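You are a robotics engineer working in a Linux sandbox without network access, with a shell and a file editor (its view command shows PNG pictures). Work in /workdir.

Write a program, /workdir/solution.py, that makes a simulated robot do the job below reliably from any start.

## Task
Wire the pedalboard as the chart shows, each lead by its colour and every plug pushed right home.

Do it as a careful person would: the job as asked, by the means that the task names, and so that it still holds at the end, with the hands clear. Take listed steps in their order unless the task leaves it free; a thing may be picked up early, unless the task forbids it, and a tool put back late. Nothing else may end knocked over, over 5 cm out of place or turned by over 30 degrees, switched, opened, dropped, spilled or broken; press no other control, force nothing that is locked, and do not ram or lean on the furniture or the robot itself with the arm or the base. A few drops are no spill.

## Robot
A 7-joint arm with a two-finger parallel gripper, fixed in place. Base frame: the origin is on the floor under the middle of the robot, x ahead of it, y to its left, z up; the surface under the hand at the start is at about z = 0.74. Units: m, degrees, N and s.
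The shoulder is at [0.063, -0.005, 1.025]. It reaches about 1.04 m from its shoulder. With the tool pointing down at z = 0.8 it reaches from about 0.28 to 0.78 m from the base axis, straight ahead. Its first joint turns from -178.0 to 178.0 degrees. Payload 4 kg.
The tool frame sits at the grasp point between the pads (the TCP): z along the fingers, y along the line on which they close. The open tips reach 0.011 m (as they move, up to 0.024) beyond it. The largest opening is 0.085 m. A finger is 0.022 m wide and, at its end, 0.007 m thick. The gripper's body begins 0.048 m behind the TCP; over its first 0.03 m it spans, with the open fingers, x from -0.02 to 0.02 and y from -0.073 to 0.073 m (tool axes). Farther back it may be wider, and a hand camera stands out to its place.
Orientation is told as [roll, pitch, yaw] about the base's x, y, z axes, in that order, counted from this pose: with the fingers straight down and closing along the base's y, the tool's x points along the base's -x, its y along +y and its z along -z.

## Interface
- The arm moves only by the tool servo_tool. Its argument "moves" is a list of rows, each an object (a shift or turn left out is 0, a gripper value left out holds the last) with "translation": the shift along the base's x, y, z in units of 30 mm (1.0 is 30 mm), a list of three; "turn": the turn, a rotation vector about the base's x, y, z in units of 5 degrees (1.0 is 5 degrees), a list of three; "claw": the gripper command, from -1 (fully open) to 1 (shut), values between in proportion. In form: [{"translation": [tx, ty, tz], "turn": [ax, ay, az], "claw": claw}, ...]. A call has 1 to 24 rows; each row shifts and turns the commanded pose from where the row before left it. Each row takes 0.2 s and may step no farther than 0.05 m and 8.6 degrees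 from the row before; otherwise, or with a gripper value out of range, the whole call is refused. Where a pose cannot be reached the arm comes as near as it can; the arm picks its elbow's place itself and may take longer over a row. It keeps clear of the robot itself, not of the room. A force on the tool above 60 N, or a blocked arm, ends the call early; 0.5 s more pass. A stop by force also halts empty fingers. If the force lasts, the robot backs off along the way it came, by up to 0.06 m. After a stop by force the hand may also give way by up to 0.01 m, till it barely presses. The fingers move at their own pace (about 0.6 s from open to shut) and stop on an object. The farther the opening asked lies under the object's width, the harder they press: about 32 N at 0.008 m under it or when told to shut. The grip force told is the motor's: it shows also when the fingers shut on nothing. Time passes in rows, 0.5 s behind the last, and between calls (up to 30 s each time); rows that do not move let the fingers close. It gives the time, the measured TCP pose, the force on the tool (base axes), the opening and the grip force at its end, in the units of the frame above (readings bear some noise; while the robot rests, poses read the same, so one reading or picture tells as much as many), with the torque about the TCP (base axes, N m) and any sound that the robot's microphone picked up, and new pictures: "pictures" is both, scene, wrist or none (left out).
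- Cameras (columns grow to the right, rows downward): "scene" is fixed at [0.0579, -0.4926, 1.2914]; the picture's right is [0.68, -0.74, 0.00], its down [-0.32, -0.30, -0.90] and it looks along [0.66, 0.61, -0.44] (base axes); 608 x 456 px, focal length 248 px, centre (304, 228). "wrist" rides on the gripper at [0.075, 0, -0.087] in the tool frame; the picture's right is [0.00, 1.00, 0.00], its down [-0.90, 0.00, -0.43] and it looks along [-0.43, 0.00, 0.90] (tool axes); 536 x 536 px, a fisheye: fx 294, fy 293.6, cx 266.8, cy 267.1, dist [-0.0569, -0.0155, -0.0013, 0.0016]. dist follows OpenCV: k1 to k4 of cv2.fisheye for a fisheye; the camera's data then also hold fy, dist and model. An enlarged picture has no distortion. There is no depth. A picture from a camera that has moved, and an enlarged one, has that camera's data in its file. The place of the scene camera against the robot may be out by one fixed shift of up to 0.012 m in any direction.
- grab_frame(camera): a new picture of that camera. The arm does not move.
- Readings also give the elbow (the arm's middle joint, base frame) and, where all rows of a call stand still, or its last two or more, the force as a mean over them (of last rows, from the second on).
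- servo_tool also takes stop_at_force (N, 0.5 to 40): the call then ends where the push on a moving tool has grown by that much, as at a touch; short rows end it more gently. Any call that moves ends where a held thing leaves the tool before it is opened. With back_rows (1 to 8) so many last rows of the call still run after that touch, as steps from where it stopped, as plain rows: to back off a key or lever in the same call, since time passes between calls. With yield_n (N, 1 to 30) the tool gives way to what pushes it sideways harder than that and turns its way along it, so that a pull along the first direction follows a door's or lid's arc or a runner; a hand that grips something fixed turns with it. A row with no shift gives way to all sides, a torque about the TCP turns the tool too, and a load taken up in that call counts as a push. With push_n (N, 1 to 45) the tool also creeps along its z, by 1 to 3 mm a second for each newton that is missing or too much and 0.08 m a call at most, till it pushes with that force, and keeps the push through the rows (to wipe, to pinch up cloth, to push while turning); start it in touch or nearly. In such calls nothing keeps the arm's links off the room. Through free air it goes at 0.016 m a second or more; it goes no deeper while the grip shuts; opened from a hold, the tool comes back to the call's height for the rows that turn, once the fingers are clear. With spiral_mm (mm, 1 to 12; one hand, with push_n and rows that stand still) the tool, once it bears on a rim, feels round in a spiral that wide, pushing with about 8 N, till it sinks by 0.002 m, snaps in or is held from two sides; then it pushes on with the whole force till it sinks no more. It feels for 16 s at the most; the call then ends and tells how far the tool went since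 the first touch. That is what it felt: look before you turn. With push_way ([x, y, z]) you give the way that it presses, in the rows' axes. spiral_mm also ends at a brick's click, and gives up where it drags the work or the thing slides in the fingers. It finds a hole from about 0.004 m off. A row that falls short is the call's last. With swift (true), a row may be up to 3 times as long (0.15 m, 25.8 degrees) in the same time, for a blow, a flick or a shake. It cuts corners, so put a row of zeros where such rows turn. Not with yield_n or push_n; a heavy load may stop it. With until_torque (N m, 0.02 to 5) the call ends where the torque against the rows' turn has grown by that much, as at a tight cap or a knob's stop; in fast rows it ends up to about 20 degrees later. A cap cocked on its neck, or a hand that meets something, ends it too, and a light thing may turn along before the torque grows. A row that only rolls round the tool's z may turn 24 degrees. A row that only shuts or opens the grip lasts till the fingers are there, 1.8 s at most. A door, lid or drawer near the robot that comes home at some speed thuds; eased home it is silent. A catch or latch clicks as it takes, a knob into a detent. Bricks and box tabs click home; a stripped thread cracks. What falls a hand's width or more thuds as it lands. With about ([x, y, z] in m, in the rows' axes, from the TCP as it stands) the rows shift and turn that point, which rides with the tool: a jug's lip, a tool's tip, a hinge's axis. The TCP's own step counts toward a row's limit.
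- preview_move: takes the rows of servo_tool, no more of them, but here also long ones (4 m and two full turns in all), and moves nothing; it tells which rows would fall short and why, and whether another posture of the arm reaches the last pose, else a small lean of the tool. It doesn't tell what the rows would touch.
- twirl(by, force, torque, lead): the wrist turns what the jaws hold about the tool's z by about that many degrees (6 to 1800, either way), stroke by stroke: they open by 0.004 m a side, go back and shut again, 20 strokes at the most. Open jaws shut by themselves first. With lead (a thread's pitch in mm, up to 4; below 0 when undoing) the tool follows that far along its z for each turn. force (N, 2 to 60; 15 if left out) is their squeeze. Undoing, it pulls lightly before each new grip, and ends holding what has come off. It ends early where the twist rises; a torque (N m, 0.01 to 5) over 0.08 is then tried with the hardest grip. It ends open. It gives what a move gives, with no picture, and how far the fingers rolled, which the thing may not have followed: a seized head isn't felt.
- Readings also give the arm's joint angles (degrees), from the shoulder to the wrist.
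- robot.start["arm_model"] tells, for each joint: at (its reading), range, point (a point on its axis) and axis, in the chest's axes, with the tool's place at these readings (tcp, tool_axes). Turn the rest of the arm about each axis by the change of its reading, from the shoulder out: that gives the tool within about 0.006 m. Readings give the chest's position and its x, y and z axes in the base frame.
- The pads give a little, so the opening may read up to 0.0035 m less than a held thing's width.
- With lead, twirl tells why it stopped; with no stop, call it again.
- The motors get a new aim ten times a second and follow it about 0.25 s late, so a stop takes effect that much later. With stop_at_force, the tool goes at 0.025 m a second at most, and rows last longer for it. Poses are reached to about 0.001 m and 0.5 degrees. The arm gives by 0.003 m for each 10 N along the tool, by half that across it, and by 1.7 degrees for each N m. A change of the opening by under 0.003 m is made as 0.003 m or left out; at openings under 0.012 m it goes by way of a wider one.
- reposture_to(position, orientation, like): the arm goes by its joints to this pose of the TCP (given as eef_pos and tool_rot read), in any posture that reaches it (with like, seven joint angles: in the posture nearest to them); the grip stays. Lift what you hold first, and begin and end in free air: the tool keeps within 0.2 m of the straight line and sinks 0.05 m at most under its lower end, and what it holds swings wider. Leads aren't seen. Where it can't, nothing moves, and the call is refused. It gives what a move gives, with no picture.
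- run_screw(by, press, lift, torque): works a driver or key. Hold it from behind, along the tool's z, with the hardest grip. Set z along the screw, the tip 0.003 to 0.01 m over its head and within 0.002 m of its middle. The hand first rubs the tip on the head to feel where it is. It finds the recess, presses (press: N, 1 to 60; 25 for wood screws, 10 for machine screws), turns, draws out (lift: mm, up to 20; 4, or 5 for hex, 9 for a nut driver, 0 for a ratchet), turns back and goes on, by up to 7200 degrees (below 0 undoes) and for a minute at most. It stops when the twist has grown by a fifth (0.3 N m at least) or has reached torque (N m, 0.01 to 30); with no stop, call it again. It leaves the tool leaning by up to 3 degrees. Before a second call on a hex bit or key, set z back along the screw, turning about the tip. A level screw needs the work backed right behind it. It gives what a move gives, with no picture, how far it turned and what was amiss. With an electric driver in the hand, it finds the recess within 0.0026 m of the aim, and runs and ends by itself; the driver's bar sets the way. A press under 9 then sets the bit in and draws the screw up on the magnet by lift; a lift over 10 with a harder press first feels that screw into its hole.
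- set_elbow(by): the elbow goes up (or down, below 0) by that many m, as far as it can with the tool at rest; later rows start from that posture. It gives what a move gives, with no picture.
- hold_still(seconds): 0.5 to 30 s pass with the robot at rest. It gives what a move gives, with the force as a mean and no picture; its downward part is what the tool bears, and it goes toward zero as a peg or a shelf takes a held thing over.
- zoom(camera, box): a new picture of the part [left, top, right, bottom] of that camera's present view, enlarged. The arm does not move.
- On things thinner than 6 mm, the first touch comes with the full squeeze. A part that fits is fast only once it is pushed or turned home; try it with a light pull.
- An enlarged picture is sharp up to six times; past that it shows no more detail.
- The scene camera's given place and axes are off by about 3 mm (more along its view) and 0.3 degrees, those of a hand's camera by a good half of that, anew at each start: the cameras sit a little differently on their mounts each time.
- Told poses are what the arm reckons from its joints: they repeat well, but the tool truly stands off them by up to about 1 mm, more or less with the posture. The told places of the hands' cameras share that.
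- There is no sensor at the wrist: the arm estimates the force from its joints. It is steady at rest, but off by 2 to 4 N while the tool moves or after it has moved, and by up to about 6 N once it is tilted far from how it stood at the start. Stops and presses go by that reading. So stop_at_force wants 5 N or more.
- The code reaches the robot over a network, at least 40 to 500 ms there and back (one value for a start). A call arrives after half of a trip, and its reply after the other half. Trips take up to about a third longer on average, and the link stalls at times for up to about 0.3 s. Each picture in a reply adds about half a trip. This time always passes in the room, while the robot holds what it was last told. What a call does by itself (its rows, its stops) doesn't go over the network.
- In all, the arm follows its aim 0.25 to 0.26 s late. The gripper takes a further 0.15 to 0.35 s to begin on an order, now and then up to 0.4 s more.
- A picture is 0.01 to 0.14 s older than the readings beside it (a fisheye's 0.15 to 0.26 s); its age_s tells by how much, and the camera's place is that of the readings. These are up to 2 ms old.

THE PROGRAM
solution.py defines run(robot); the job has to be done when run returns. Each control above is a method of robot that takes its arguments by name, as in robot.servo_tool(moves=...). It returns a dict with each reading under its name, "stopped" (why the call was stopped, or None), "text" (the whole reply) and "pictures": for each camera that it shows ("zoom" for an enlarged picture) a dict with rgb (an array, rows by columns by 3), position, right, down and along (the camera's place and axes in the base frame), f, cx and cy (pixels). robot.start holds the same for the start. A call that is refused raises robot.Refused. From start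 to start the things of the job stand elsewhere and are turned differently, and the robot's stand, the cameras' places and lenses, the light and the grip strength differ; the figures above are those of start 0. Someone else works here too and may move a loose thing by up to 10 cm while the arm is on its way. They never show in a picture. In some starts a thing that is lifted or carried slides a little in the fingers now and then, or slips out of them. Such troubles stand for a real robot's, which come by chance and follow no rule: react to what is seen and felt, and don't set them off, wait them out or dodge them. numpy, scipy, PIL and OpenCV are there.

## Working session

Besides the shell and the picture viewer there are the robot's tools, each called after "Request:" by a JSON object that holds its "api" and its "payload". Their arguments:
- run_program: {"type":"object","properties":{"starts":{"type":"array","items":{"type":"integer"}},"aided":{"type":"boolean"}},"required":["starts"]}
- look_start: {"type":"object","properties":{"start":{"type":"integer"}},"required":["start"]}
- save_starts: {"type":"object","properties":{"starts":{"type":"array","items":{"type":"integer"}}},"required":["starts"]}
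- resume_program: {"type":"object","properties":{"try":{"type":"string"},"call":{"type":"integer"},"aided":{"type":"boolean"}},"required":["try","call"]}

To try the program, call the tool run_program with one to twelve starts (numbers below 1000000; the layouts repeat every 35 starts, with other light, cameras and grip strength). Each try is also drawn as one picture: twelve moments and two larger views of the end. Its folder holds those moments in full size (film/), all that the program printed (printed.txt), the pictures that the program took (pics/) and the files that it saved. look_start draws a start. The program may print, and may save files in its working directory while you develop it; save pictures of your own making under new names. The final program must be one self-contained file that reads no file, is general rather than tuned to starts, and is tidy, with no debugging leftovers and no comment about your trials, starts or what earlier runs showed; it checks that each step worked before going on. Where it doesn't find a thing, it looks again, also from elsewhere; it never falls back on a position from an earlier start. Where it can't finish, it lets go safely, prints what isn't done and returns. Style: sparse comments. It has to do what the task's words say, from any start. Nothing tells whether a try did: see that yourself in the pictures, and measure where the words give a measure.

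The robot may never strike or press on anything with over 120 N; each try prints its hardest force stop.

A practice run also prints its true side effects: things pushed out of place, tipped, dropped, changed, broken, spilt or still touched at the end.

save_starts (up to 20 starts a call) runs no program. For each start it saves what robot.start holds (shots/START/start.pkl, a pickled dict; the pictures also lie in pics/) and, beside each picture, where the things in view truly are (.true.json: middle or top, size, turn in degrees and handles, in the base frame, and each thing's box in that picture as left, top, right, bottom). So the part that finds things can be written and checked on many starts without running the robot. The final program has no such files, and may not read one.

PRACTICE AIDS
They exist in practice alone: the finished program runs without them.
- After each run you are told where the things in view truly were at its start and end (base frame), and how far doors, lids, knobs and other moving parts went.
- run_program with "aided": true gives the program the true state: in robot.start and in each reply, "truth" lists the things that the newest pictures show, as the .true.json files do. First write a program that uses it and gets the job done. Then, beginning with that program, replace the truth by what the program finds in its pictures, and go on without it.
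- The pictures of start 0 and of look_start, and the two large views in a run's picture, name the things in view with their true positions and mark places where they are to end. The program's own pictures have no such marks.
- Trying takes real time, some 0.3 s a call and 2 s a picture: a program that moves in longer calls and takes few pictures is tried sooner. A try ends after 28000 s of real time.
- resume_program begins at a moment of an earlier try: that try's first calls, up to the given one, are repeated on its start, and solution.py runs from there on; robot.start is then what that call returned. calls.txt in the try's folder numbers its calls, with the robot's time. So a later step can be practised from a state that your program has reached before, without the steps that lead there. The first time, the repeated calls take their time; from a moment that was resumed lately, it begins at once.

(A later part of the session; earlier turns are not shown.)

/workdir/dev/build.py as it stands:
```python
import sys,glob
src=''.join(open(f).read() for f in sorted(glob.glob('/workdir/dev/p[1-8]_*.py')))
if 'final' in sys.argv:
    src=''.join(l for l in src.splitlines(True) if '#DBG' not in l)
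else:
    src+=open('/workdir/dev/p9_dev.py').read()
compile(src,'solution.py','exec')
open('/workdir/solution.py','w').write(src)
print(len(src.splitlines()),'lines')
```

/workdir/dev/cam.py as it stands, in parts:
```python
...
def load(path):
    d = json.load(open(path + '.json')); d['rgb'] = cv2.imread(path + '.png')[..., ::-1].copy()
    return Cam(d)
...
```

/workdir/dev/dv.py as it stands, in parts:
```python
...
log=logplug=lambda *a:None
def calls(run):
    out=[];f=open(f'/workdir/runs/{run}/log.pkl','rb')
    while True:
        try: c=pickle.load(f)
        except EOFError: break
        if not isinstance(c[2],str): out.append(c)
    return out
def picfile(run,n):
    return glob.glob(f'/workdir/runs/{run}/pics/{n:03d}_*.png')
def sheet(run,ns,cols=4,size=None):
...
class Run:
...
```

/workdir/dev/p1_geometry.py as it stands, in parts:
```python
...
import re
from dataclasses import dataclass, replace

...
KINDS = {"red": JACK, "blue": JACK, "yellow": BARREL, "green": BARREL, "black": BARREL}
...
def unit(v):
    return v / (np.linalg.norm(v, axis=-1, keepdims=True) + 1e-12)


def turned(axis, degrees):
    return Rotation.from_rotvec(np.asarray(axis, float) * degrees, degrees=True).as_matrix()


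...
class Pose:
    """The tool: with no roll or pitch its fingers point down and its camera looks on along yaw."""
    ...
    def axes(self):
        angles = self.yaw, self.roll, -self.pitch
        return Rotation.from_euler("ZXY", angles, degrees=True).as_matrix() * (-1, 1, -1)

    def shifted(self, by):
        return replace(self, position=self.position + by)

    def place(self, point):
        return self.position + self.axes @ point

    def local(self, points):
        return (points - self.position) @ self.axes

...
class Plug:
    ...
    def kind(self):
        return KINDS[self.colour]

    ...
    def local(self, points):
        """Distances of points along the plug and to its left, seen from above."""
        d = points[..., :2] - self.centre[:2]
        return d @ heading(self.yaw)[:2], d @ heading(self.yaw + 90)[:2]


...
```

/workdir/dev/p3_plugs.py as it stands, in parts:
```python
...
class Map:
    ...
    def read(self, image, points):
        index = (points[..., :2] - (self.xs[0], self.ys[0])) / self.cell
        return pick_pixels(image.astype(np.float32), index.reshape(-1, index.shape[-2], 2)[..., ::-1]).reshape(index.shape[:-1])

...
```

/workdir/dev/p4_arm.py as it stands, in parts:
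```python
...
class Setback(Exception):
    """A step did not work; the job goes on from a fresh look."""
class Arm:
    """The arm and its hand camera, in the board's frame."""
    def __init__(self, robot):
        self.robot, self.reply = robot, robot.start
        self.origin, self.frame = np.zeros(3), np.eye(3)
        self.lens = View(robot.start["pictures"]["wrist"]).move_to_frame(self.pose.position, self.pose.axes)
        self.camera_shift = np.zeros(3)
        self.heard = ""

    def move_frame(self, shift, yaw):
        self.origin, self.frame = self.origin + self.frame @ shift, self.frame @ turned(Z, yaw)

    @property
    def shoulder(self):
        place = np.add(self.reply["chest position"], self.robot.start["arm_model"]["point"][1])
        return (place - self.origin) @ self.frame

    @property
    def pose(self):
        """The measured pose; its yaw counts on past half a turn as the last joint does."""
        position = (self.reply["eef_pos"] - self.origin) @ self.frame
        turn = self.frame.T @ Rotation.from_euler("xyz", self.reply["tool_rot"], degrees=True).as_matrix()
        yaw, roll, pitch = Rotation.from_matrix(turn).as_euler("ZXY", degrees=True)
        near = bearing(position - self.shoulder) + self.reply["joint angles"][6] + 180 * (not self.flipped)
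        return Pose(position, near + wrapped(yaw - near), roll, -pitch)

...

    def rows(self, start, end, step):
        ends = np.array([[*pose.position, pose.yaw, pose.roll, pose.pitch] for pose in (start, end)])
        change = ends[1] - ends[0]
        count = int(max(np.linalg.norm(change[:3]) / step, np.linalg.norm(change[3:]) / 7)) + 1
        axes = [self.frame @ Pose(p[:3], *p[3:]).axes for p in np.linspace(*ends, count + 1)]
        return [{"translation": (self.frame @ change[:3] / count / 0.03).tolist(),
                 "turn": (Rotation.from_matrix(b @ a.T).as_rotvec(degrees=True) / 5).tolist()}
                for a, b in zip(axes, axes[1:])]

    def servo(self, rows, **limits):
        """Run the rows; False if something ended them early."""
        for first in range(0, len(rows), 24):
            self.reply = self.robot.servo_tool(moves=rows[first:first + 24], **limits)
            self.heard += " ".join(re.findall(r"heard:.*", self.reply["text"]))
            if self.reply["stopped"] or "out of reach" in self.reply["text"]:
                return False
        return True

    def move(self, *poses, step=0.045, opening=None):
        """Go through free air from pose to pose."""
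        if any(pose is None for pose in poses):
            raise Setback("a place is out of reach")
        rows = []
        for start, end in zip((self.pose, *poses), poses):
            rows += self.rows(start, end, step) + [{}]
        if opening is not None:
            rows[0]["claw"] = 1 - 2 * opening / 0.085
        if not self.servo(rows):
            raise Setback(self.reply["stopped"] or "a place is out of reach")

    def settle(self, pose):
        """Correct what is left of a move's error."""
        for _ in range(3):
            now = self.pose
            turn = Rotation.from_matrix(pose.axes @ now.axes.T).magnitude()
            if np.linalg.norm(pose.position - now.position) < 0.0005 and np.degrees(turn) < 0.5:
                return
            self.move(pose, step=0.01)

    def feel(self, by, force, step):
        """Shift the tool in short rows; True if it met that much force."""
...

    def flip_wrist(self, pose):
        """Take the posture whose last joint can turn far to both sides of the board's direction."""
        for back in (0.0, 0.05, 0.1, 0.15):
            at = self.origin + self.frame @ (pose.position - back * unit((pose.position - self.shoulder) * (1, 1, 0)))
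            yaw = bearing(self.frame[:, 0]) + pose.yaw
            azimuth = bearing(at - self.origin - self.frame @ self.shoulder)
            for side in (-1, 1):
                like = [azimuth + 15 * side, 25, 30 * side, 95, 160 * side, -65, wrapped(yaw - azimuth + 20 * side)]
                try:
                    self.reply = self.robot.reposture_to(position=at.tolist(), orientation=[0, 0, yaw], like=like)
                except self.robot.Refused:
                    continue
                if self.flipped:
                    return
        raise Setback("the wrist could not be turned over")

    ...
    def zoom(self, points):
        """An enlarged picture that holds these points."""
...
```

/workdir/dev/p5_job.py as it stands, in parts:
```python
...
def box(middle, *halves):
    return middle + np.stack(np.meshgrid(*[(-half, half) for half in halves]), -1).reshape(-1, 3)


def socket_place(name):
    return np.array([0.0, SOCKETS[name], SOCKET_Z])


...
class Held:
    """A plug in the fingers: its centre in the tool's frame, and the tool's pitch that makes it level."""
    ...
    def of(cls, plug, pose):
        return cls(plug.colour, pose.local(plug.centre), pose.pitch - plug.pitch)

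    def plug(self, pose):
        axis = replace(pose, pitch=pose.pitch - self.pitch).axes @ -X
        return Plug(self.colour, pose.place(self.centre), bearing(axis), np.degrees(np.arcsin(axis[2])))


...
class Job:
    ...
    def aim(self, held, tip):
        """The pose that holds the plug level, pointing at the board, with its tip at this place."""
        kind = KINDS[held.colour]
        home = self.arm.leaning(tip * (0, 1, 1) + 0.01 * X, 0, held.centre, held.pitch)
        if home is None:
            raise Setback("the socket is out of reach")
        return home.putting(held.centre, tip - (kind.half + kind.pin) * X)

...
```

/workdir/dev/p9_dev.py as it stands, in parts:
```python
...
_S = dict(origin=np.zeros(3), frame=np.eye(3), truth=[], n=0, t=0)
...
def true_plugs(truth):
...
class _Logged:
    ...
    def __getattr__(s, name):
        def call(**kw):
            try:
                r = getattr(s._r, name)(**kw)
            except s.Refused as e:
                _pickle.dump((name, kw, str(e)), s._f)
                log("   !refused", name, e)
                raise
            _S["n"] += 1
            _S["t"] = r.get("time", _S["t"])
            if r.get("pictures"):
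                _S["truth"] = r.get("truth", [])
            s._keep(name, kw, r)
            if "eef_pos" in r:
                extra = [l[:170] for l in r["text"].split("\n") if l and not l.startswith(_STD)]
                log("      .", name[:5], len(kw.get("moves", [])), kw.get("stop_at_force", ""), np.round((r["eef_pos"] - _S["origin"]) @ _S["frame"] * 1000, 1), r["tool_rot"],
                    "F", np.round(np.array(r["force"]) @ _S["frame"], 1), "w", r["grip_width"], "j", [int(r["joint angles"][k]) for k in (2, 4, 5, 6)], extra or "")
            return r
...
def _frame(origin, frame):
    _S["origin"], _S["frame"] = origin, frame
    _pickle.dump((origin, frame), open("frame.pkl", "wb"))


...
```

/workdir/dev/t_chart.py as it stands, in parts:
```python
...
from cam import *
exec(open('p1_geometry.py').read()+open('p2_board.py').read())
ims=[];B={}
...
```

View /workdir/pics/a.png

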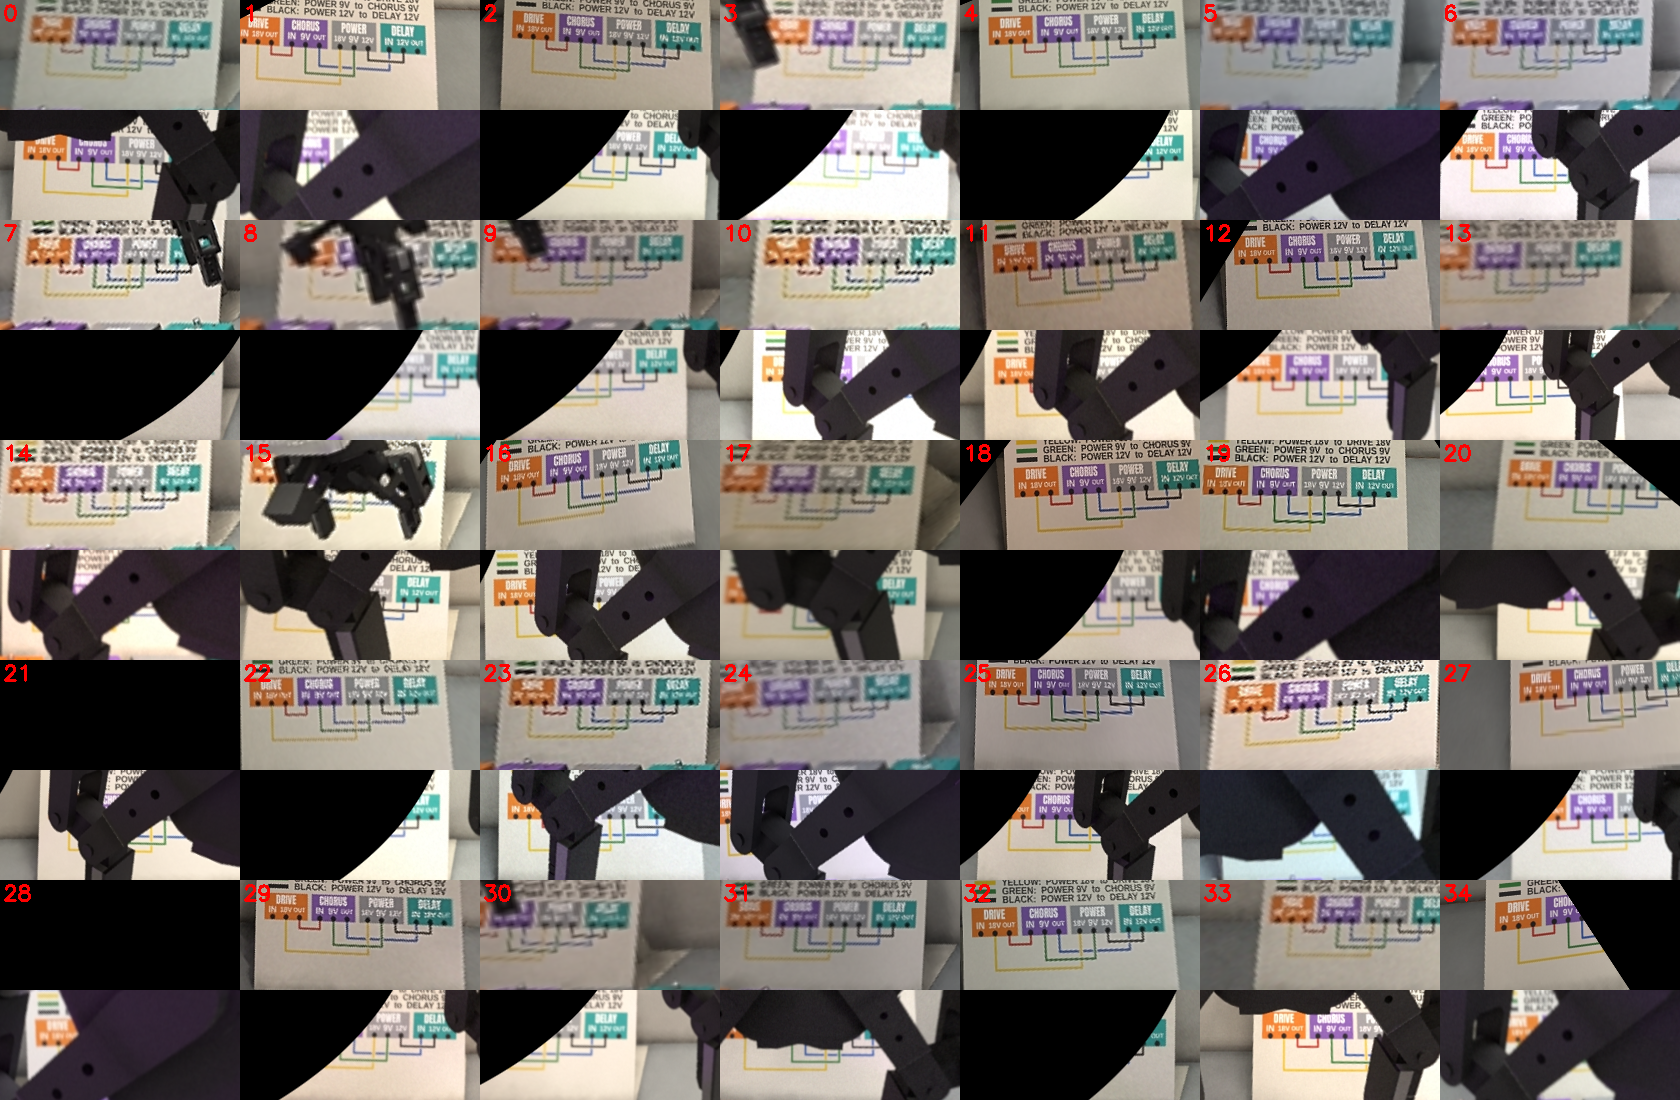

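```bash
cd /workdir/dev; python3 - <<'E'
s=open('p9_dev.py').read()
s=s.replace("""                log("   !refused", name, e)""","""                _S["n"] += 1
                log("   !refused", name, e)""")
s=s.replace('''"w", r["grip_width"], "j", [int(r["joint angles"][k]) for k in (2, 4, 5, 6)]''','''"w", str(r["grip_width"]), "j", [int(r["joint angles"][k]) for k in (2, 4, 5, 6)], "e", r["elbow"][2]''')
s=s.replace("l[:170]","l[:70]")
open('p9_dev.py','w').write(s)
s=open('dv.py').read()
s=s.replace("        if not isinstance(c[2],str): out.append(c)","        out.append(c if not isinstance(c[2],str) else (c[0],c[1],{}))")
open('dv.py','w').write(s)
import re
L=open('../runs/009_start16/log.txt').read().split('\n')
print(L[0])
open('../runs/009_start16/log.txt','w').write('\n'.join('%3d'%(int(l[:3])+1)+l[3:] for l in L if l))
E
python3 -c "
from dv import *
sheet('009_start16',[107,183,193,234,244,257,267,323],4,500)
print([t for t in calls('009_start16')[234][2]['truth']])
print(calls('009_start16')[28][2]['text'])"
```

```text
  1   14.3       . repos 0  [176.8 435.3 980.2] [0.0, 0.0, 42.0] F [ 2.4 -0.1  2. ] w 0.09 j [-32, -165, -68, -46] Traceback (most recent call last):
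  File "<string>", line 3, in <module>
    sheet('009_start16',[107,183,193,234,244,257,267,323],4,500)
    ~~~~~^^^^^^^^^^^^^^^^^^^^^^^^^^^^^^^^^^^^^^^^^^^^^^^^^^^^^^^
  File "/workdir/dev/dv.py", line 20, in sheet
    f=[x for x in picfile(r,n) if 'scene' not in x][0]
      ~~~~~~~~~~~~~~~~~~~~~~~~~~~~~~~~~~~~~~~~~~~~~^^^
IndexError: list index out of range
```

View /workdir/pics/a.png

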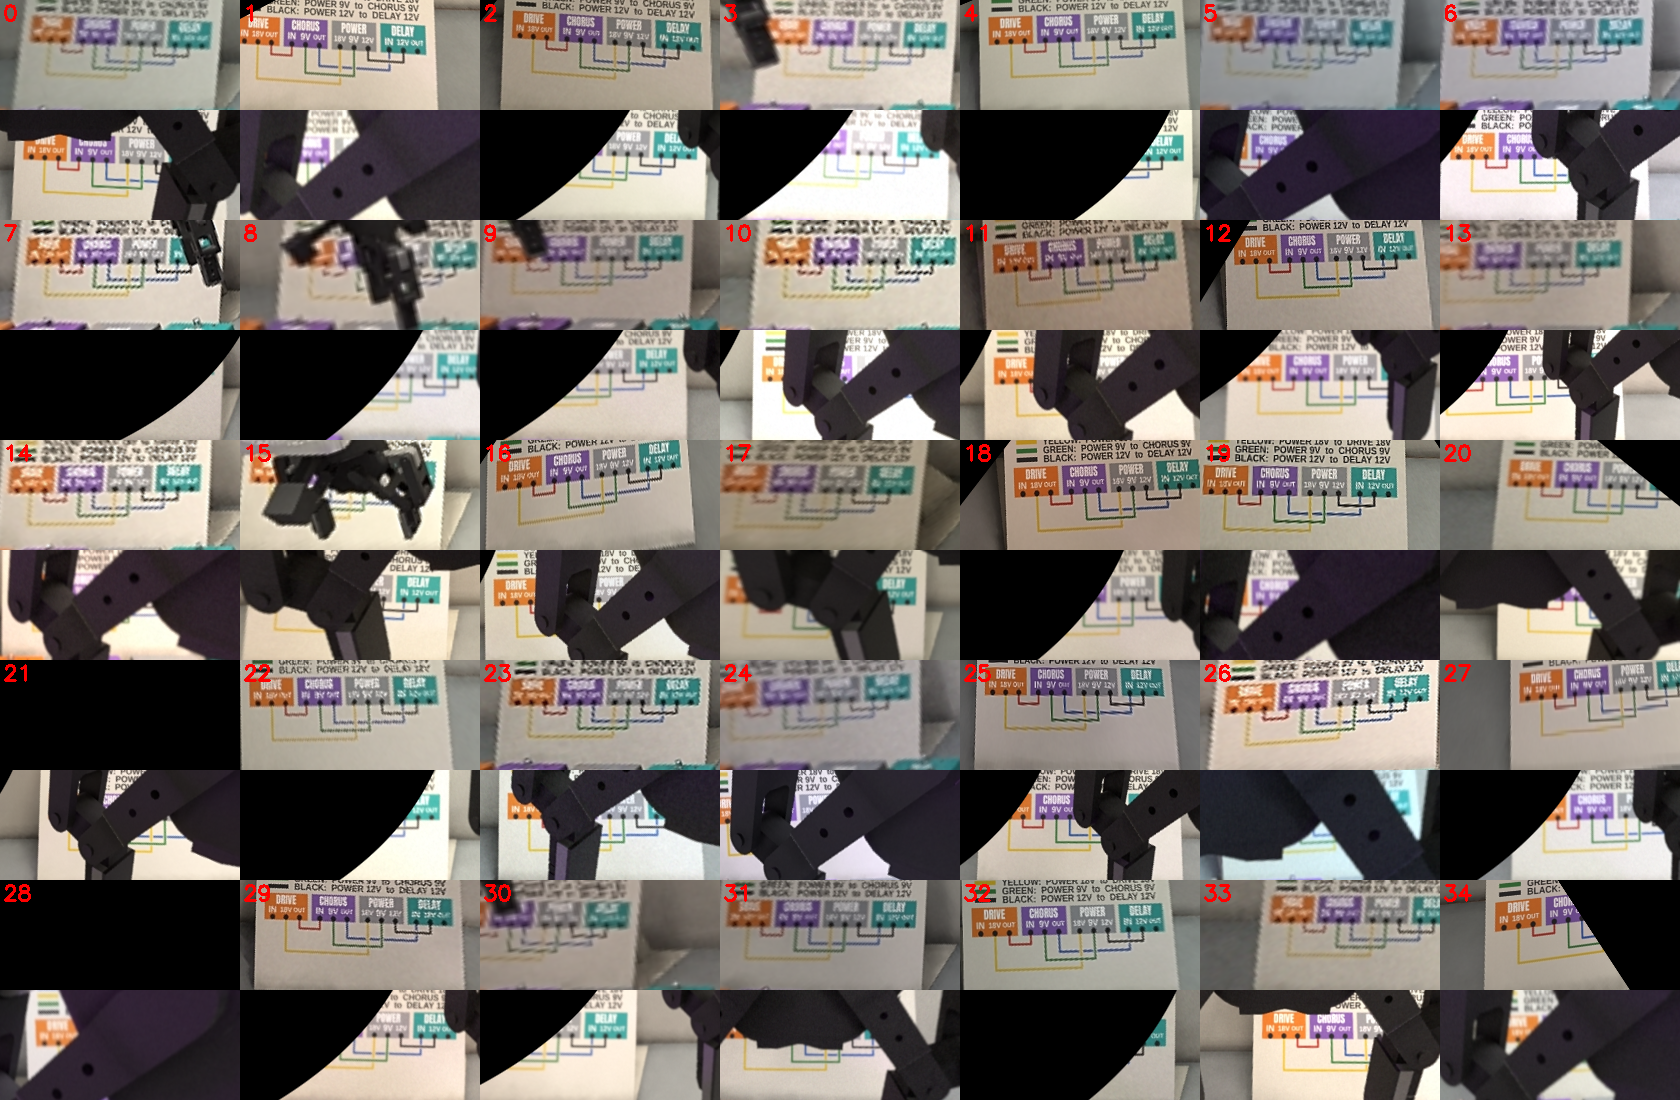

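```bash
cd /workdir/dev; python3 - <<'E'
L=open('../runs/009_start16/log.txt').read().split('\n')
open('../runs/009_start16/log.txt','w').write('\n'.join('%3d'%(int(l[:3])-1)+l[3:] for l in L if l))
from dv import *
C=calls('009_start16')
print([n for n,c in enumerate(C) if c[2].get('pictures')][:30], len([n for n,c in enumerate(C) if c[2].get('pictures')]))
F=sorted(os.path.basename(f) for f in glob.glob('../runs/009_start16/pics/*.png'));print(F[:30],len(F),F[-3:])
E
head -8 ../runs/009_start16/calls.txt; rm ../pics/a.png
```

```text
[0, 3, 4, 6, 7, 9, 10, 12, 14, 16, 22, 37, 39, 41, 46, 56, 58, 60, 68, 77, 79, 81, 89, 104, 106, 108, 117, 119, 121, 130] 62
['000_scene.png', '000_wrist.png', '004_zoom.png', '005_zoom.png', '007_zoom.png', '008_zoom.png', '011_zoom.png', '012_zoom.png', '014_wrist.png', '017_zoom.png', '019_zoom.png', '027_zoom.png', '046_wrist.png', '049_zoom.png', '051_zoom.png', '058_zoom.png', '070_wrist.png', '072_zoom.png', '075_zoom.png', '085_zoom.png', '096_wrist.png', '098_zoom.png', '101_zoom.png', '110_zoom.png', '127_wrist.png', '130_zoom.png', '132_zoom.png', '142_wrist.png', '144_zoom.png', '147_zoom.png'] 63 ['357_zoom.png', '365_zoom.png', '382_wrist.png']
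1 14.3 s reposture_to
2 15.3 s servo_tool
3 15.4 s zoom
4 15.6 s zoom
5 18.0 s servo_tool
6 18.2 s zoom
7 18.4 s zoom
8 20.9 s servo_tool
```

```bash
cd /workdir/dev; python3 - <<'E'
s=open('dv.py').read()
s=s.replace("""    return glob.glob(f'/workdir/runs/{run}/pics/{n:03d}_*.png')""","""    if run not in _P:
        ns=[k for k,c in enumerate(calls(run)) if any(x!='scene' for x in c[2].get('pictures',{}))]
        _P[run]=dict(zip(ns,sorted(f for f in glob.glob(f'/workdir/runs/{run}/pics/*.png') if 'scene' not in f)))
    return [_P[run][max(k for k in _P[run] if k<=n)]]""").replace("def picfile","_P={}\ndef picfile")
open('dv.py','w').write(s)
E
python3 -c "
from dv import *
sheet('009_start16',[106,182,192,233,243,256,266,322],4,480)
print([t for t in calls('009_start16')[233][2]['truth']])
print(calls('009_start16')[27][2]['text'])"
```

```text
[{'name': 'red patch lead', 'centre': [0.184, 0.594, 0.77], 'corners': [[0.142, 0.588, 0.769], [0.177, 0.549, 0.762], [0.247, 0.614, 0.777], [0.204, 0.657, 0.777]], 'top_z': 0.777}, {'name': 'red jack plug', 'centre': [0.23, 0.682, 0.777], 'size': [0.014, 0.014, 0.074], 'yaw': -45.0, 'tilt': 90, 'foot_top_z': [0.768, 0.786]}, {'name': 'red jack plug', 'centre': [0.272, 0.64, 0.777], 'size': [0.014, 0.014, 0.074], 'yaw': -45.0, 'tilt': 90, 'foot_top_z': [0.769, 0.786]}, {'name': 'blue patch lead', 'centre': [-0.003, 0.604, 0.743], 'corners': [[-0.047, 0.568, 0.742], [-0.015, 0.544, 0.742], [0.065, 0.646, 0.747], [0.009, 0.687, 0.747]], 'top_z': 0.747}, {'name': 'blue jack plug', 'centre': [0.028, 0.717, 0.747], 'size': [0.014, 0.014, 0.074], 'yaw': -32.0, 'tilt': 90, 'foot_top_z': [0.74, 0.754]}, {'name': 'blue jack plug', 'centre': [0.084, 0.677, 0.747], 'size': [0.014, 0.014, 0.074], 'yaw': -31.0, 'tilt': 90, 'foot_top_z':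 [0.74, 0.754]}, {'name': 'yellow power lead', 'centre': [0.187, 0.491, 0.742], 'corners': [[0.119, 0.476, 0.742], [0.27, 0.483, 0.745], [0.278, 0.506, 0.745], [0.12, 0.512, 0.742]], 'top_z': 0.745}, {'name': 'yellow power plug', 'centre': [0.301, 0.506, 0.746], 'size': [0.011, 0.011, 0.048], 'yaw': -90.0, 'tilt': 90, 'foot_top_z': [0.74, 0.751]}, {'name': 'yellow power plug', 'centre': [0.292, 0.488, 0.746], 'size': [0.011, 0.011, 0.048], 'yaw': -78.0, 'tilt': 90, 'foot_top_z': [0.74, 0.751]}, {'name': 'green power lead', 'centre': [0.279, 0.481, 0.755], 'corners': [[0.323, 0.416, 0.748], [0.338, 0.42, 0.753], [0.279, 0.59, 0.777], [0.254, 0.547, 0.767]], 'top_z': 0.777}, {'name': 'green power plug', 'centre': [0.295, 0.606, 0.777], 'size': [0.011, 0.011, 0.048], 'yaw': -45.0, 'tilt': 90, 'foot_top_z': [0.771, 0.783]}, {'name': 'green power plug', 'centre': [0.362, 0.468, 0.75], 'size': [0.011, 0.011, 0.048], 'yaw': -55.0, 'tilt': 69, 'foot_top_z': [0.735, 0.765]}, {'name': 'black power lead', 'centre': [0.388, 0.404, 0.765], 'corners': [[0.334, 0.419, 0.754], [0.388, 0.369, 0.764], [0.476, 0.393, 0.777], [0.406, 0.463, 0.776]], 'top_z': 0.777}, {'name': 'black power plug', 'centre': [0.422, 0.479, 0.777], 'size': [0.011, 0.011, 0.048], 'yaw': -46.0, 'tilt': 91, 'foot_top_z': [0.77, 0.783]}, {'name': 'black power plug', 'centre': [0.493, 0.409, 0.777], 'size': [0.011, 0.011, 0.048], 'yaw': -46.0, 'tilt': 89, 'foot_top_z': [0.771, 0.783]}, {'name': 'wiring chart', 'centre': [0.497, 0.757, 0.873], 'size': [0.42, 0.193, 0.265], 'yaw': -44.0, 'tilt': 0, 'foot_top_z': [0.74, 1.005]}]
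time: 47.1
eef_pos: [0.4877, 0.4031, 0.7983]
tool_rot: [0.0, 3.4, 45.0]
force: [0.1, -1.0, 2.9]
ft_torque: [0.07, 0.14, 0.06]
grip_width: 0.0109
grasp_force: 38.0
joint angles: [26.9, 59.4, -36.6, 67.4, -146.4, -67.0, -19.2]
elbow: [0.3839, 0.1569, 1.2419]
joints allow a turn about the tool's z of: [170.0, -210.0]
chest position: [-0.0, -0.0, 1.0249]
chest axes: [[1.0, 0.0, 0.0], [0.0, 1.0, 0.0], [0.0, 0.0, 1.0]]
stopped in row 5: the force on the tool changed by as much as was asked; the commanded pose now lies on the row's line, as far along as the tool got
```

View /workdir/pics/a.png

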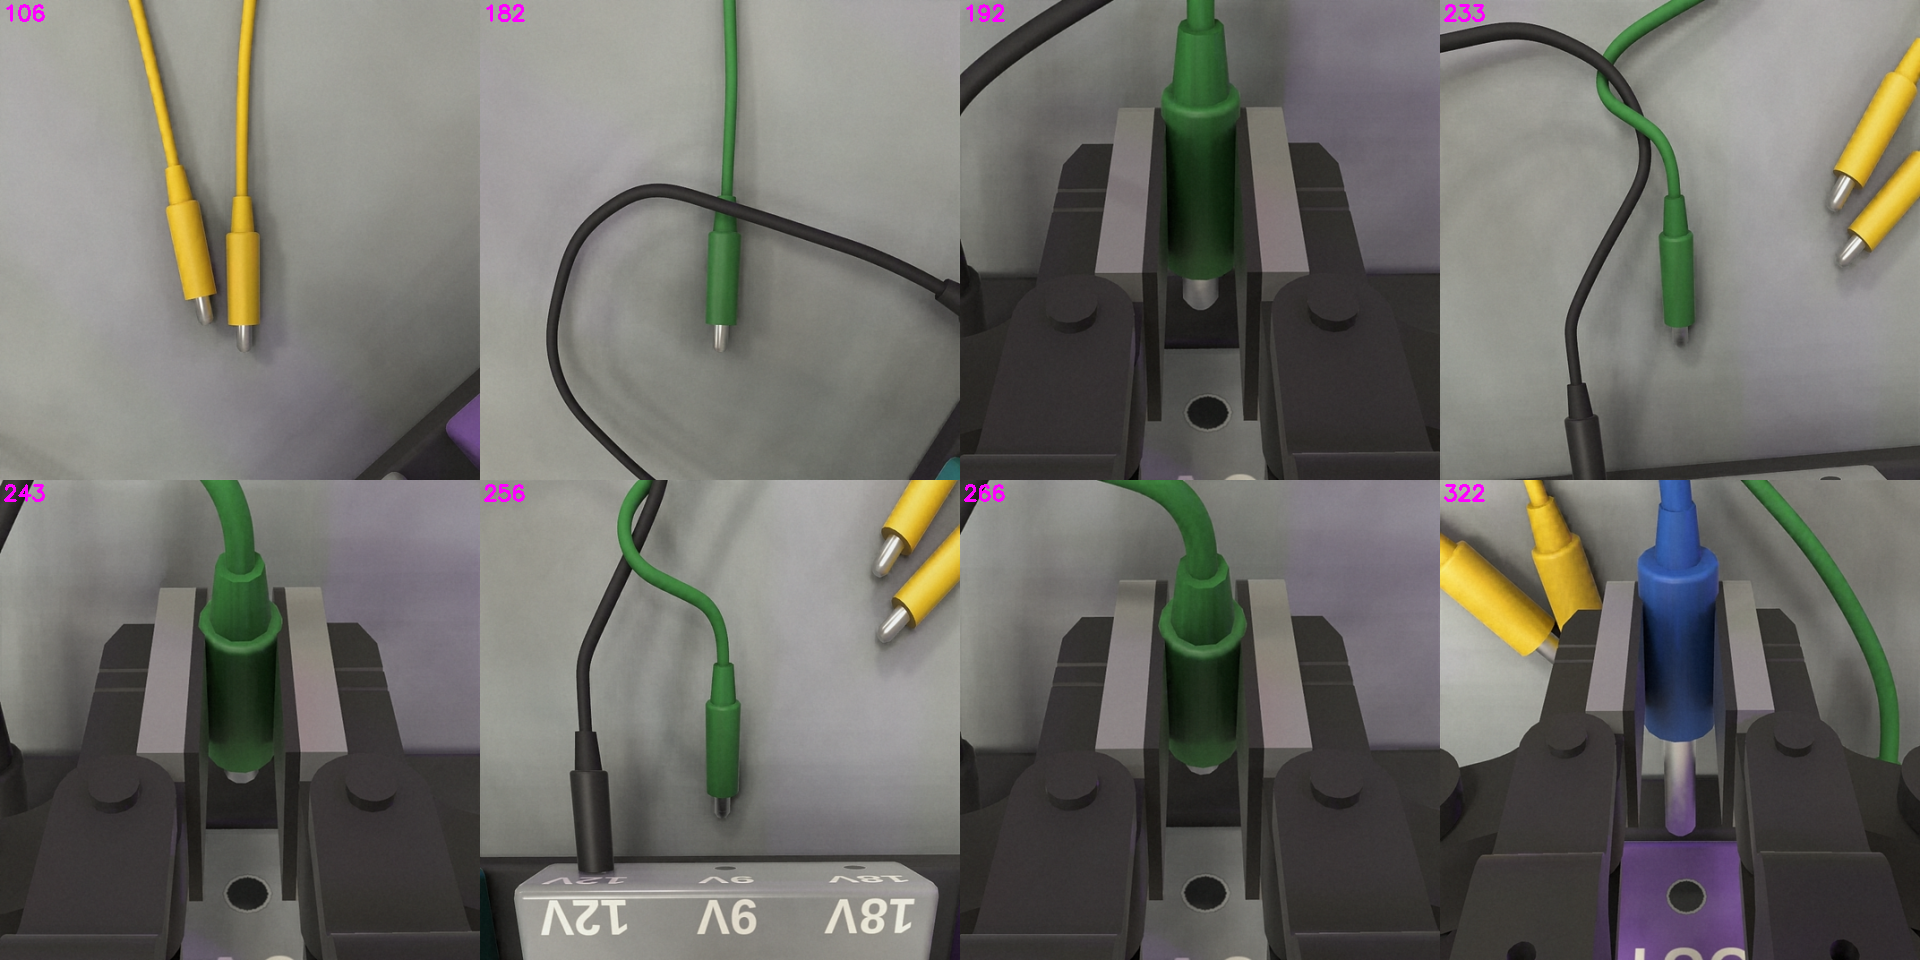

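```bash
cd /workdir/dev; cat > t_track.py <<'E'
from dv import *
for run in ('009_start0','009_start16'):
    R=Run(run);p=None;out=[]
    for n,(name,kw,r) in enumerate(R.C):
        if 'eef_pos' not in r: continue
        m=np.array(r['eef_pos']);M=Rotation.from_euler('xyz',r['tool_rot'],degrees=True)
        if name!='servo_tool': p=m;Q=M;seg=0;continue
        d=sum(np.array(x.get('translation',[0,0,0]))*0.03 for x in kw['moves']);p0=p;p=p+d
        for x in kw['moves']: Q=Rotation.from_rotvec(np.array(x.get('turn',[0,0,0]))*5,degrees=True)*Q
        if r['stopped']:
            p=p0+unit(d)*((m-p0)@unit(d))
        out.append((n,np.linalg.norm(d)*1000,(m-p)@R.frame*1000,(M*Q.inv()).as_rotvec(degrees=True)@R.frame,bool(r['stopped']),r['elbow'][2],r['joint angles'][2]))
    if run=='009_start0':
        for o in out[8:26]+out[60:76]: print(o[0],round(o[1]),*o[2:])
    print('elbow',[(o[0],o[5],int(o[6])) for o in out[::12]])
E
python3 t_track.py
```

```text
19 1 [-0.26  0.79  0.  ] [-0.32 -0.03 -0.06] False 1.3278 -26.0
20 20 [-1.2  0.4 -0.2] [-0.29  0.07 -0.06] False 1.3181 -24.7
21 0 [-1.1  0.3  0.1] [-0.29  0.07 -0.06] False 1.3181 -24.7
22 299 [-0.92  0.53 -0.15] [-0.   -0.03 -0.11] False 1.3359 -32.2
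24 18 [-1.43 -0.14  0.64] [-0.19 -0.05 -0.18] False 1.337 -30.9
25 1 [-0.93 -0.41  0.43] [-0.39  0.03 -0.24] False 1.337 -30.9
26 1 [-0.54 -0.47  0.42] [-0.19 -0.29 -0.28] False 1.3369 -31.1
27 13 [ 0.   -0.37  1.22] [-0.29  0.01 -0.28] True 1.3349 -31.3
28 5 [0.7  0.26 0.1 ] [-0.19 -0.11 -0.33] False 1.337 -31.3
29 1 [ 0.49 -0.   -0.21] [-0.09 -0.13 -0.37] False 1.3381 -31.4
30 13 [ 0.    0.2  -1.21] [-0.09  0.27 -0.37] True 1.333 -31.6
31 8 [-0.4  -0.36  0.58] [ 0.01 -0.05 -0.42] False 1.3369 -31.1
32 2 [-0.61  0.47  0.16] [-0.09 -0.17 -0.08] False 1.335 -30.9
33 1 [-0.61 -0.3  -0.15] [-0.19 -0.28 -0.33] False 1.335 -30.8
34 1 [-0.52  0.64  0.54] [ 0.11 -0.   -0.07] False 1.334 -31.5
35 13 [0.   0.34 0.44] [ 0.01 -0.    0.03] True 1.3328 -31.6
36 4 [ 0.59 -0.13  0.52] [-0.09 -0.02 -0.13] False 1.3369 -31.1
37 1 [0.19 0.41 0.61] [-0.19 -0.04 -0.29] False 1.337 -31.1
78 19 [-0.6   0.96 -1.91] [-0.22 -0.07 -0.3 ] False 1.3211 -36.4
79 1 [ 0.36  0.79 -1.44] [-0.22  0.04 -0.05] False 1.3209 -36.5
80 1 [-0.57  0.71 -1.08] [ 0.08 -0.26 -0.3 ] False 1.322 -36.5
81 1 [-0.21  0.64 -2.32] [ 0.08 -0.25 -0.55] False 1.321 -36.2
82 13 [ 0.    0.95 -0.82] [ 0.08 -0.25 -0.55] True 1.3181 -36.4
83 45 [ 0.    0.86 -2.32] [-0.13  1.95 -0.25] True 1.307 -36.6
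84 0 [-1.3   0.96 -1.12] [-0.13  1.95 -0.25] False 1.308 -36.7
85 60 [-1.59  0.85 -1.28] [-0.13  1.85 -0.25] False 1.334 -40.2
86 186 [-2.04  1.38 -1.18] [-0.12  1.75 -0.5 ] False 1.4071 -48.5
88 162 [-1.6   0.88 -1.68] [-1.56  0.99 -0.34] False 1.3219 -54.7
90 101 [-1.77  0.63 -1.48] [-1.46  0.96 -0.47] False 1.322 -50.3
92 20 [-2.3   0.5  -1.18] [-1.42  1.03 -0.4 ] False 1.311 -48.2
93 1 [-1.84  0.97 -1.68] [-1.71  0.74 -0.44] False 1.3121 -47.7
94 1 [-1.77  0.85 -0.68] [-1.57  0.77 -0.36] False 1.311 -48.2
95 1 [-1.9   0.52 -0.98] [-1.44  0.81 -0.29] False 1.3109 -48.1
96 20 [-2.63  0.99 -0.98] [-1.52  0.86 -0.29] False 1.3011 -45.8
elbow [(2, 1.4419, -34), (24, 1.337, -30), (36, 1.3369, -31), (48, 1.3339, -31), (62, 1.304, -92), (78, 1.3211, -36), (93, 1.3121, -47), (107, 1.379, -39), (123, 1.4009, -26), (138, 1.279, -42), (152, 1.329, -46), (166, 1.244, -39), (178, 1.247, -39), (190, 1.2501, -39), (205, 1.2491, -48), (220, 1.2471, -40), (235, 1.3451, -25), (248, 1.3021, -42), (260, 1.303, -41), (272, 1.3282, -41), (288, 1.298, -42), (303, 1.3231, -37), (318, 1.3751, -27), (332, 1.3191, -47), (348, 1.3049, -45), (363, 1.2931, -60), (376, 1.3871, -56)]
elbow [(2, 1.4039, -32), (24, 1.2458, -36), (36, 1.314, -40), (52, 1.244, -36), (67, 1.2169, -38), (83, 1.305, -25), (96, 1.2021, -41), (111, 1.279, -31), (126, 1.27, -32), (141, 1.3069, -37), (157, 1.234, -56), (172, 1.1959, -45), (187, 1.2992, -31), (200, 1.2161, -47), (212, 1.2181, -47), (224, 1.2148, -47), (239, 1.2479, -46), (252, 1.2279, -48), (268, 1.275, -43), (283, 1.198, -45), (298, 1.2321, -47), (311, 1.2801, -67), (326, 1.2072, -46)]
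```

```bash
cd /workdir/dev; python3 - <<'E'
s=open('p4_arm.py').read()
s=s.replace('''        self.heard = ""

    def move_frame(self, shift, yaw):
        self.origin, self.frame = self.origin + self.frame @ shift, self.frame @ turned(Z, yaw)
''','''        self.heard = ""
        self.reckon()

    def move_frame(self, shift, yaw):
        self.origin, self.frame = self.origin + self.frame @ shift, self.frame @ turned(Z, yaw)
        self.reckon()

    def reckon(self, command=None):
        """Keep track of the commanded pose, which readings show only to about a millimetre."""
        self.rests = self.rests + 1 if command else 1
        self.command = command.towards(self.pose, 1 / self.rests) if command else self.pose
''')
a=s.index('    def rows(self');b=s.index('    def flip_wrist')
s=s[:a]+'''    def rows(self, start, end, step):
        turn = np.linalg.norm([end.yaw - start.yaw, end.roll - start.roll, end.pitch - start.pitch])
        count = int(max(np.linalg.norm(end.position - start.position) / step, turn / 7)) + 1
        poses = [start.towards(end, k / count) for k in range(count + 1)]
        return [{"translation": (self.frame @ (b.position - a.position) / 0.03).tolist(),
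                 "turn": (self.frame @ Rotation.from_matrix(b.axes @ a.axes.T).as_rotvec(degrees=True) / 5).tolist()}
                for a, b in zip(poses, poses[1:])]

    def servo(self, rows, **limits):
        """Run the rows; False if something ended them early."""
        for first in range(0, len(rows), 24):
            self.reply = self.robot.servo_tool(moves=rows[first:first + 24], **limits)
            self.heard += " ".join(re.findall(r"heard:.*", self.reply["text"]))
            if self.reply["stopped"] or "out of reach" in self.reply["text"]:
                self.reckon()
                return False
        return True

    def move(self, *poses, step=0.045, opening=None):
        """Go through free air from pose to pose."""
        if any(pose is None for pose in poses):
            raise Setback("a place is out of reach")
        rows = []
        for start, end in zip((self.command, *poses), poses):
            rows += self.rows(start, end, step) + [{}]
        if opening is not None:
            rows[0]["claw"] = 1 - 2 * opening / 0.085
        if not self.servo(rows):
            raise Setback(self.reply["stopped"] or "a place is out of reach")
        self.reckon(poses[-1])

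    def feel(self, pose, force, step):
        """Go to the pose in short rows; True if that much force was met on the way."""
        if self.servo(self.rows(self.command, pose, step), stop_at_force=force):
            self.command = pose
            return False
        return True

    def grip(self, opening):
        self.servo([{"claw": 1 - 2 * opening / 0.085}])

'''+s[b:]
s=s.replace('''                if self.flipped:
                    return''','''                self.reckon()
                if self.flipped:
                    return''')
open('p4_arm.py','w').write(s)
s=open('p1_geometry.py').read()
s=s.replace('''    def place(self, point):''','''    def towards(self, other, share):
        return Pose(*(a + share * (b - a) for a, b in zip(astuple(self), astuple(other))))

    def place(self, point):''').replace("import dataclass, replace","import astuple, dataclass, replace")
open('p1_geometry.py','w').write(s)
s=open('p9_dev.py').read()
s+='''

def resumed(robot, run, n):
    """An Arm for a try that goes on from call n of an earlier one."""
    f = open(f"/workdir/runs/{run}/log.pkl", "rb")
    C = [_pickle.load(f) for _ in range(n + 1)]
    start = C[0][2]
    start["pictures"]["wrist"]["rgb"] = np.zeros((536, 536, 3), np.uint8)
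    robot = _Logged(robot)
    now = robot.start if "eef_pos" in robot.start else [c[2] for c in C if not isinstance(c[2], str) and "eef_pos" in c[2]][-1]
    robot.start = start
    arm = Arm(robot)
    arm.reply = now
    arm.origin, arm.frame = _pickle.load(open(f"/workdir/runs/{run}/frame.pkl", "rb"))
    _frame(arm.origin, arm.frame)
    l = [l for l in open(f"/workdir/runs/{run}/log.txt") if "calibrate" in l][-1]
    arm.camera_shift = np.array(l[l.index("[") + 1:l.index("]")].split(), float) / 1000
    log("calibrate", arm.camera_shift * 1000)
    arm.reckon()
    return arm
'''
open('p9_dev.py','w').write(s)
s=open('build.py').read()
s=s.replace("compile(src","for a in sys.argv[1:]:\n    if a.endswith('.py'): src+=open(a).read()\ncompile(src")
open('build.py','w').write(s)
E
cat > x_spiral.py <<'E'

def run(robot):
    t=robot.start.get('time',0)
    n,colour,socket=(114,'red','DRIVE OUT') if t<250 else (160,'yellow','DRIVE 18V')
    arm=resumed(robot,'009_start0',n);job=Job(arm);hole=socket_place(socket);kind=KINDS[colour]
    def truth():
        arm.zoom(box(arm.pose.place(0.02*Z),0.03,0.02,0.01))
        q=min([q for q in true_plugs(_S['truth']) if q.colour==colour],key=lambda q:np.linalg.norm(q.centre-arm.pose.position))
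        log('TRUE in tool',arm.pose.local(q.centre)*1000,'pitch',q.pitch,'tool',arm.pose.pitch,'centre',(q.centre-hole)*1000)
        return q
    q=truth();held=Held.of(q,arm.pose);held.centre[1]=0;held.centre[2]=0.0255-kind.radius;held.pitch=0
    for off in ((0,-2.5),(0,2.5),(2.5,0),(0,-4),(-3,3)):
        arm.move(job.aim(held,hole+np.r_[-8,off]/1000),step=0.01)
        arm.move(job.aim(held,hole+np.r_[-2,off]/1000),step=0.01)
        arm.heard=''
        arm.servo([{}]*4,push_n=25,push_way=arm.frame[:,0].tolist(),spiral_mm=5)
        arm.reckon()
        log('SPIRAL',off,(held.plug(arm.pose).tip-hole-kind.pin*X)*1000,arm.reply['text'].split('\n')[-3:])
        truth()
        arm.move(arm.command.shifted(-(kind.pin+0.03)*X),step=0.006)
        truth()
E
python3 build.py x_spiral.py
```

```text
1019 lines
```

Request:
{"api": "resume_program", "payload": {"try": "009_start0", "call": 114, "aided": true}}

```text
start 0: the program ran to its end; ended at 286 s after 31 calls; force stops 0; side effects: pb red plug0 is still touched; picture: runs/010_start0/film.png
truly, at the start (base frame, m): red patch lead middle [0.295, 0.131, 0.744]; red jack plug middle [0.394, 0.148, 0.747], turned -99.0 degrees; red jack plug middle [0.384, 0.085, 0.747], turned -99.0 degrees; blue patch lead middle [0.302, 0.358, 0.743]; blue jack plug middle [0.391, 0.431, 0.747], turned -67.0 degrees; blue jack plug middle [0.416, 0.372, 0.747], turned -67.0 degrees; yellow power lead middle [0.378, 0.028, 0.742]; yellow power plug middle [0.475, 0.089, 0.745], turned -74.0 degrees; yellow power plug middle [0.493, 0.028, 0.745], turned -74.0 degrees; green power lead middle [0.384, -0.13, 0.743]; green power plug middle [0.48, -0.145, 0.745], turned -118.0 degrees; green power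 plug middle [0.451, -0.202, 0.745], turned -118.0 degrees; black power lead middle [0.389, 0.286, 0.743]; black power plug middle [0.481, 0.298, 0.745], turned -103.0 degrees; black power plug middle [0.467, 0.235, 0.745], turned -103.0 degrees; wiring chart middle [0.785, 0.155, 0.873], turned -94.0 degrees
truly, at the end (base frame, m): red patch lead middle [0.384, 0.282, 0.757]; red jack plug middle [0.485, 0.32, 0.778], turned -90.0 degrees; red jack plug middle [0.457, 0.194, 0.747], turned -125.0 degrees; blue patch lead middle [0.302, 0.358, 0.743]; blue jack plug middle [0.391, 0.431, 0.747], turned -67.0 degrees; blue jack plug middle [0.416, 0.372, 0.747], turned -67.0 degrees; yellow power lead middle [0.378, 0.027, 0.742]; yellow power plug middle [0.475, 0.089, 0.746], turned -72.0 degrees; yellow power plug middle [0.493, 0.028, 0.746], turned -74.0 degrees; green power lead middle [0.384, -0.13, 0.743]; green power plug middle [0.48, -0.145, 0.745], turned -118.0 degrees; green power plug middle [0.451, -0.202, 0.745], turned -118.0 degrees; black power lead middle [0.454, -0.01, 0.761]; black power plug middle [0.538, 0.04, 0.777], turned -90.0 degrees; black power plug middle [0.538, -0.06, 0.776], turned -90.0 degrees; wiring chart middle [0.785, 0.155, 0.873], turned -94.0 degrees
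```

Request:
{"api": "resume_program", "payload": {"try": "009_start0", "call": 160, "aided": true}}

```text
start 0: the program ran to its end; ended at 357 s after 31 calls; force stops 0; side effects: pb yellow plug0 is still touched; picture: runs/011_start0/film.png
truly, at the start (base frame, m): red patch lead middle [0.295, 0.131, 0.744]; red jack plug middle [0.394, 0.148, 0.747], turned -99.0 degrees; red jack plug middle [0.384, 0.085, 0.747], turned -99.0 degrees; blue patch lead middle [0.302, 0.358, 0.743]; blue jack plug middle [0.391, 0.431, 0.747], turned -67.0 degrees; blue jack plug middle [0.416, 0.372, 0.747], turned -67.0 degrees; yellow power lead middle [0.378, 0.028, 0.742]; yellow power plug middle [0.475, 0.089, 0.745], turned -74.0 degrees; yellow power plug middle [0.493, 0.028, 0.745], turned -74.0 degrees; green power lead middle [0.384, -0.13, 0.743]; green power plug middle [0.48, -0.145, 0.745], turned -118.0 degrees; green power plug middle [0.451, -0.202, 0.745], turned -118.0 degrees; black power lead middle [0.389, 0.286, 0.743]; black power plug middle [0.481, 0.298, 0.745], turned -103.0 degrees; black power plug middle [0.467, 0.235, 0.745], turned -103.0 degrees; wiring chart middle [0.785, 0.155, 0.873], turned -94.0 degrees
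truly, at the end (base frame, m): red patch lead middle [0.45, 0.29, 0.77]; red jack plug middle [0.545, 0.32, 0.777], turned -90.0 degrees; red jack plug middle [0.545, 0.26, 0.777], turned -90.0 degrees; blue patch lead middle [0.302, 0.358, 0.743]; blue jack plug middle [0.391, 0.431, 0.747], turned -67.0 degrees; blue jack plug middle [0.416, 0.372, 0.747], turned -67.0 degrees; yellow power lead middle [0.411, 0.25, 0.751]; yellow power plug middle [0.498, 0.36, 0.777], turned -90.0 degrees; yellow power plug middle [0.48, 0.091, 0.746], turned -154.0 degrees; green power lead middle [0.384, -0.13, 0.743]; green power plug middle [0.48, -0.145, 0.745], turned -118.0 degrees; green power plug middle [0.451, -0.202, 0.745], turned -118.0 degrees; black power lead middle [0.454, -0.01, 0.761]; black power plug middle [0.538, 0.04, 0.777], turned -90.0 degrees; black power plug middle [0.538, -0.06, 0.776], turned -90.0 degrees; wiring chart middle [0.785, 0.155, 0.873], turned -94.0 degrees
```

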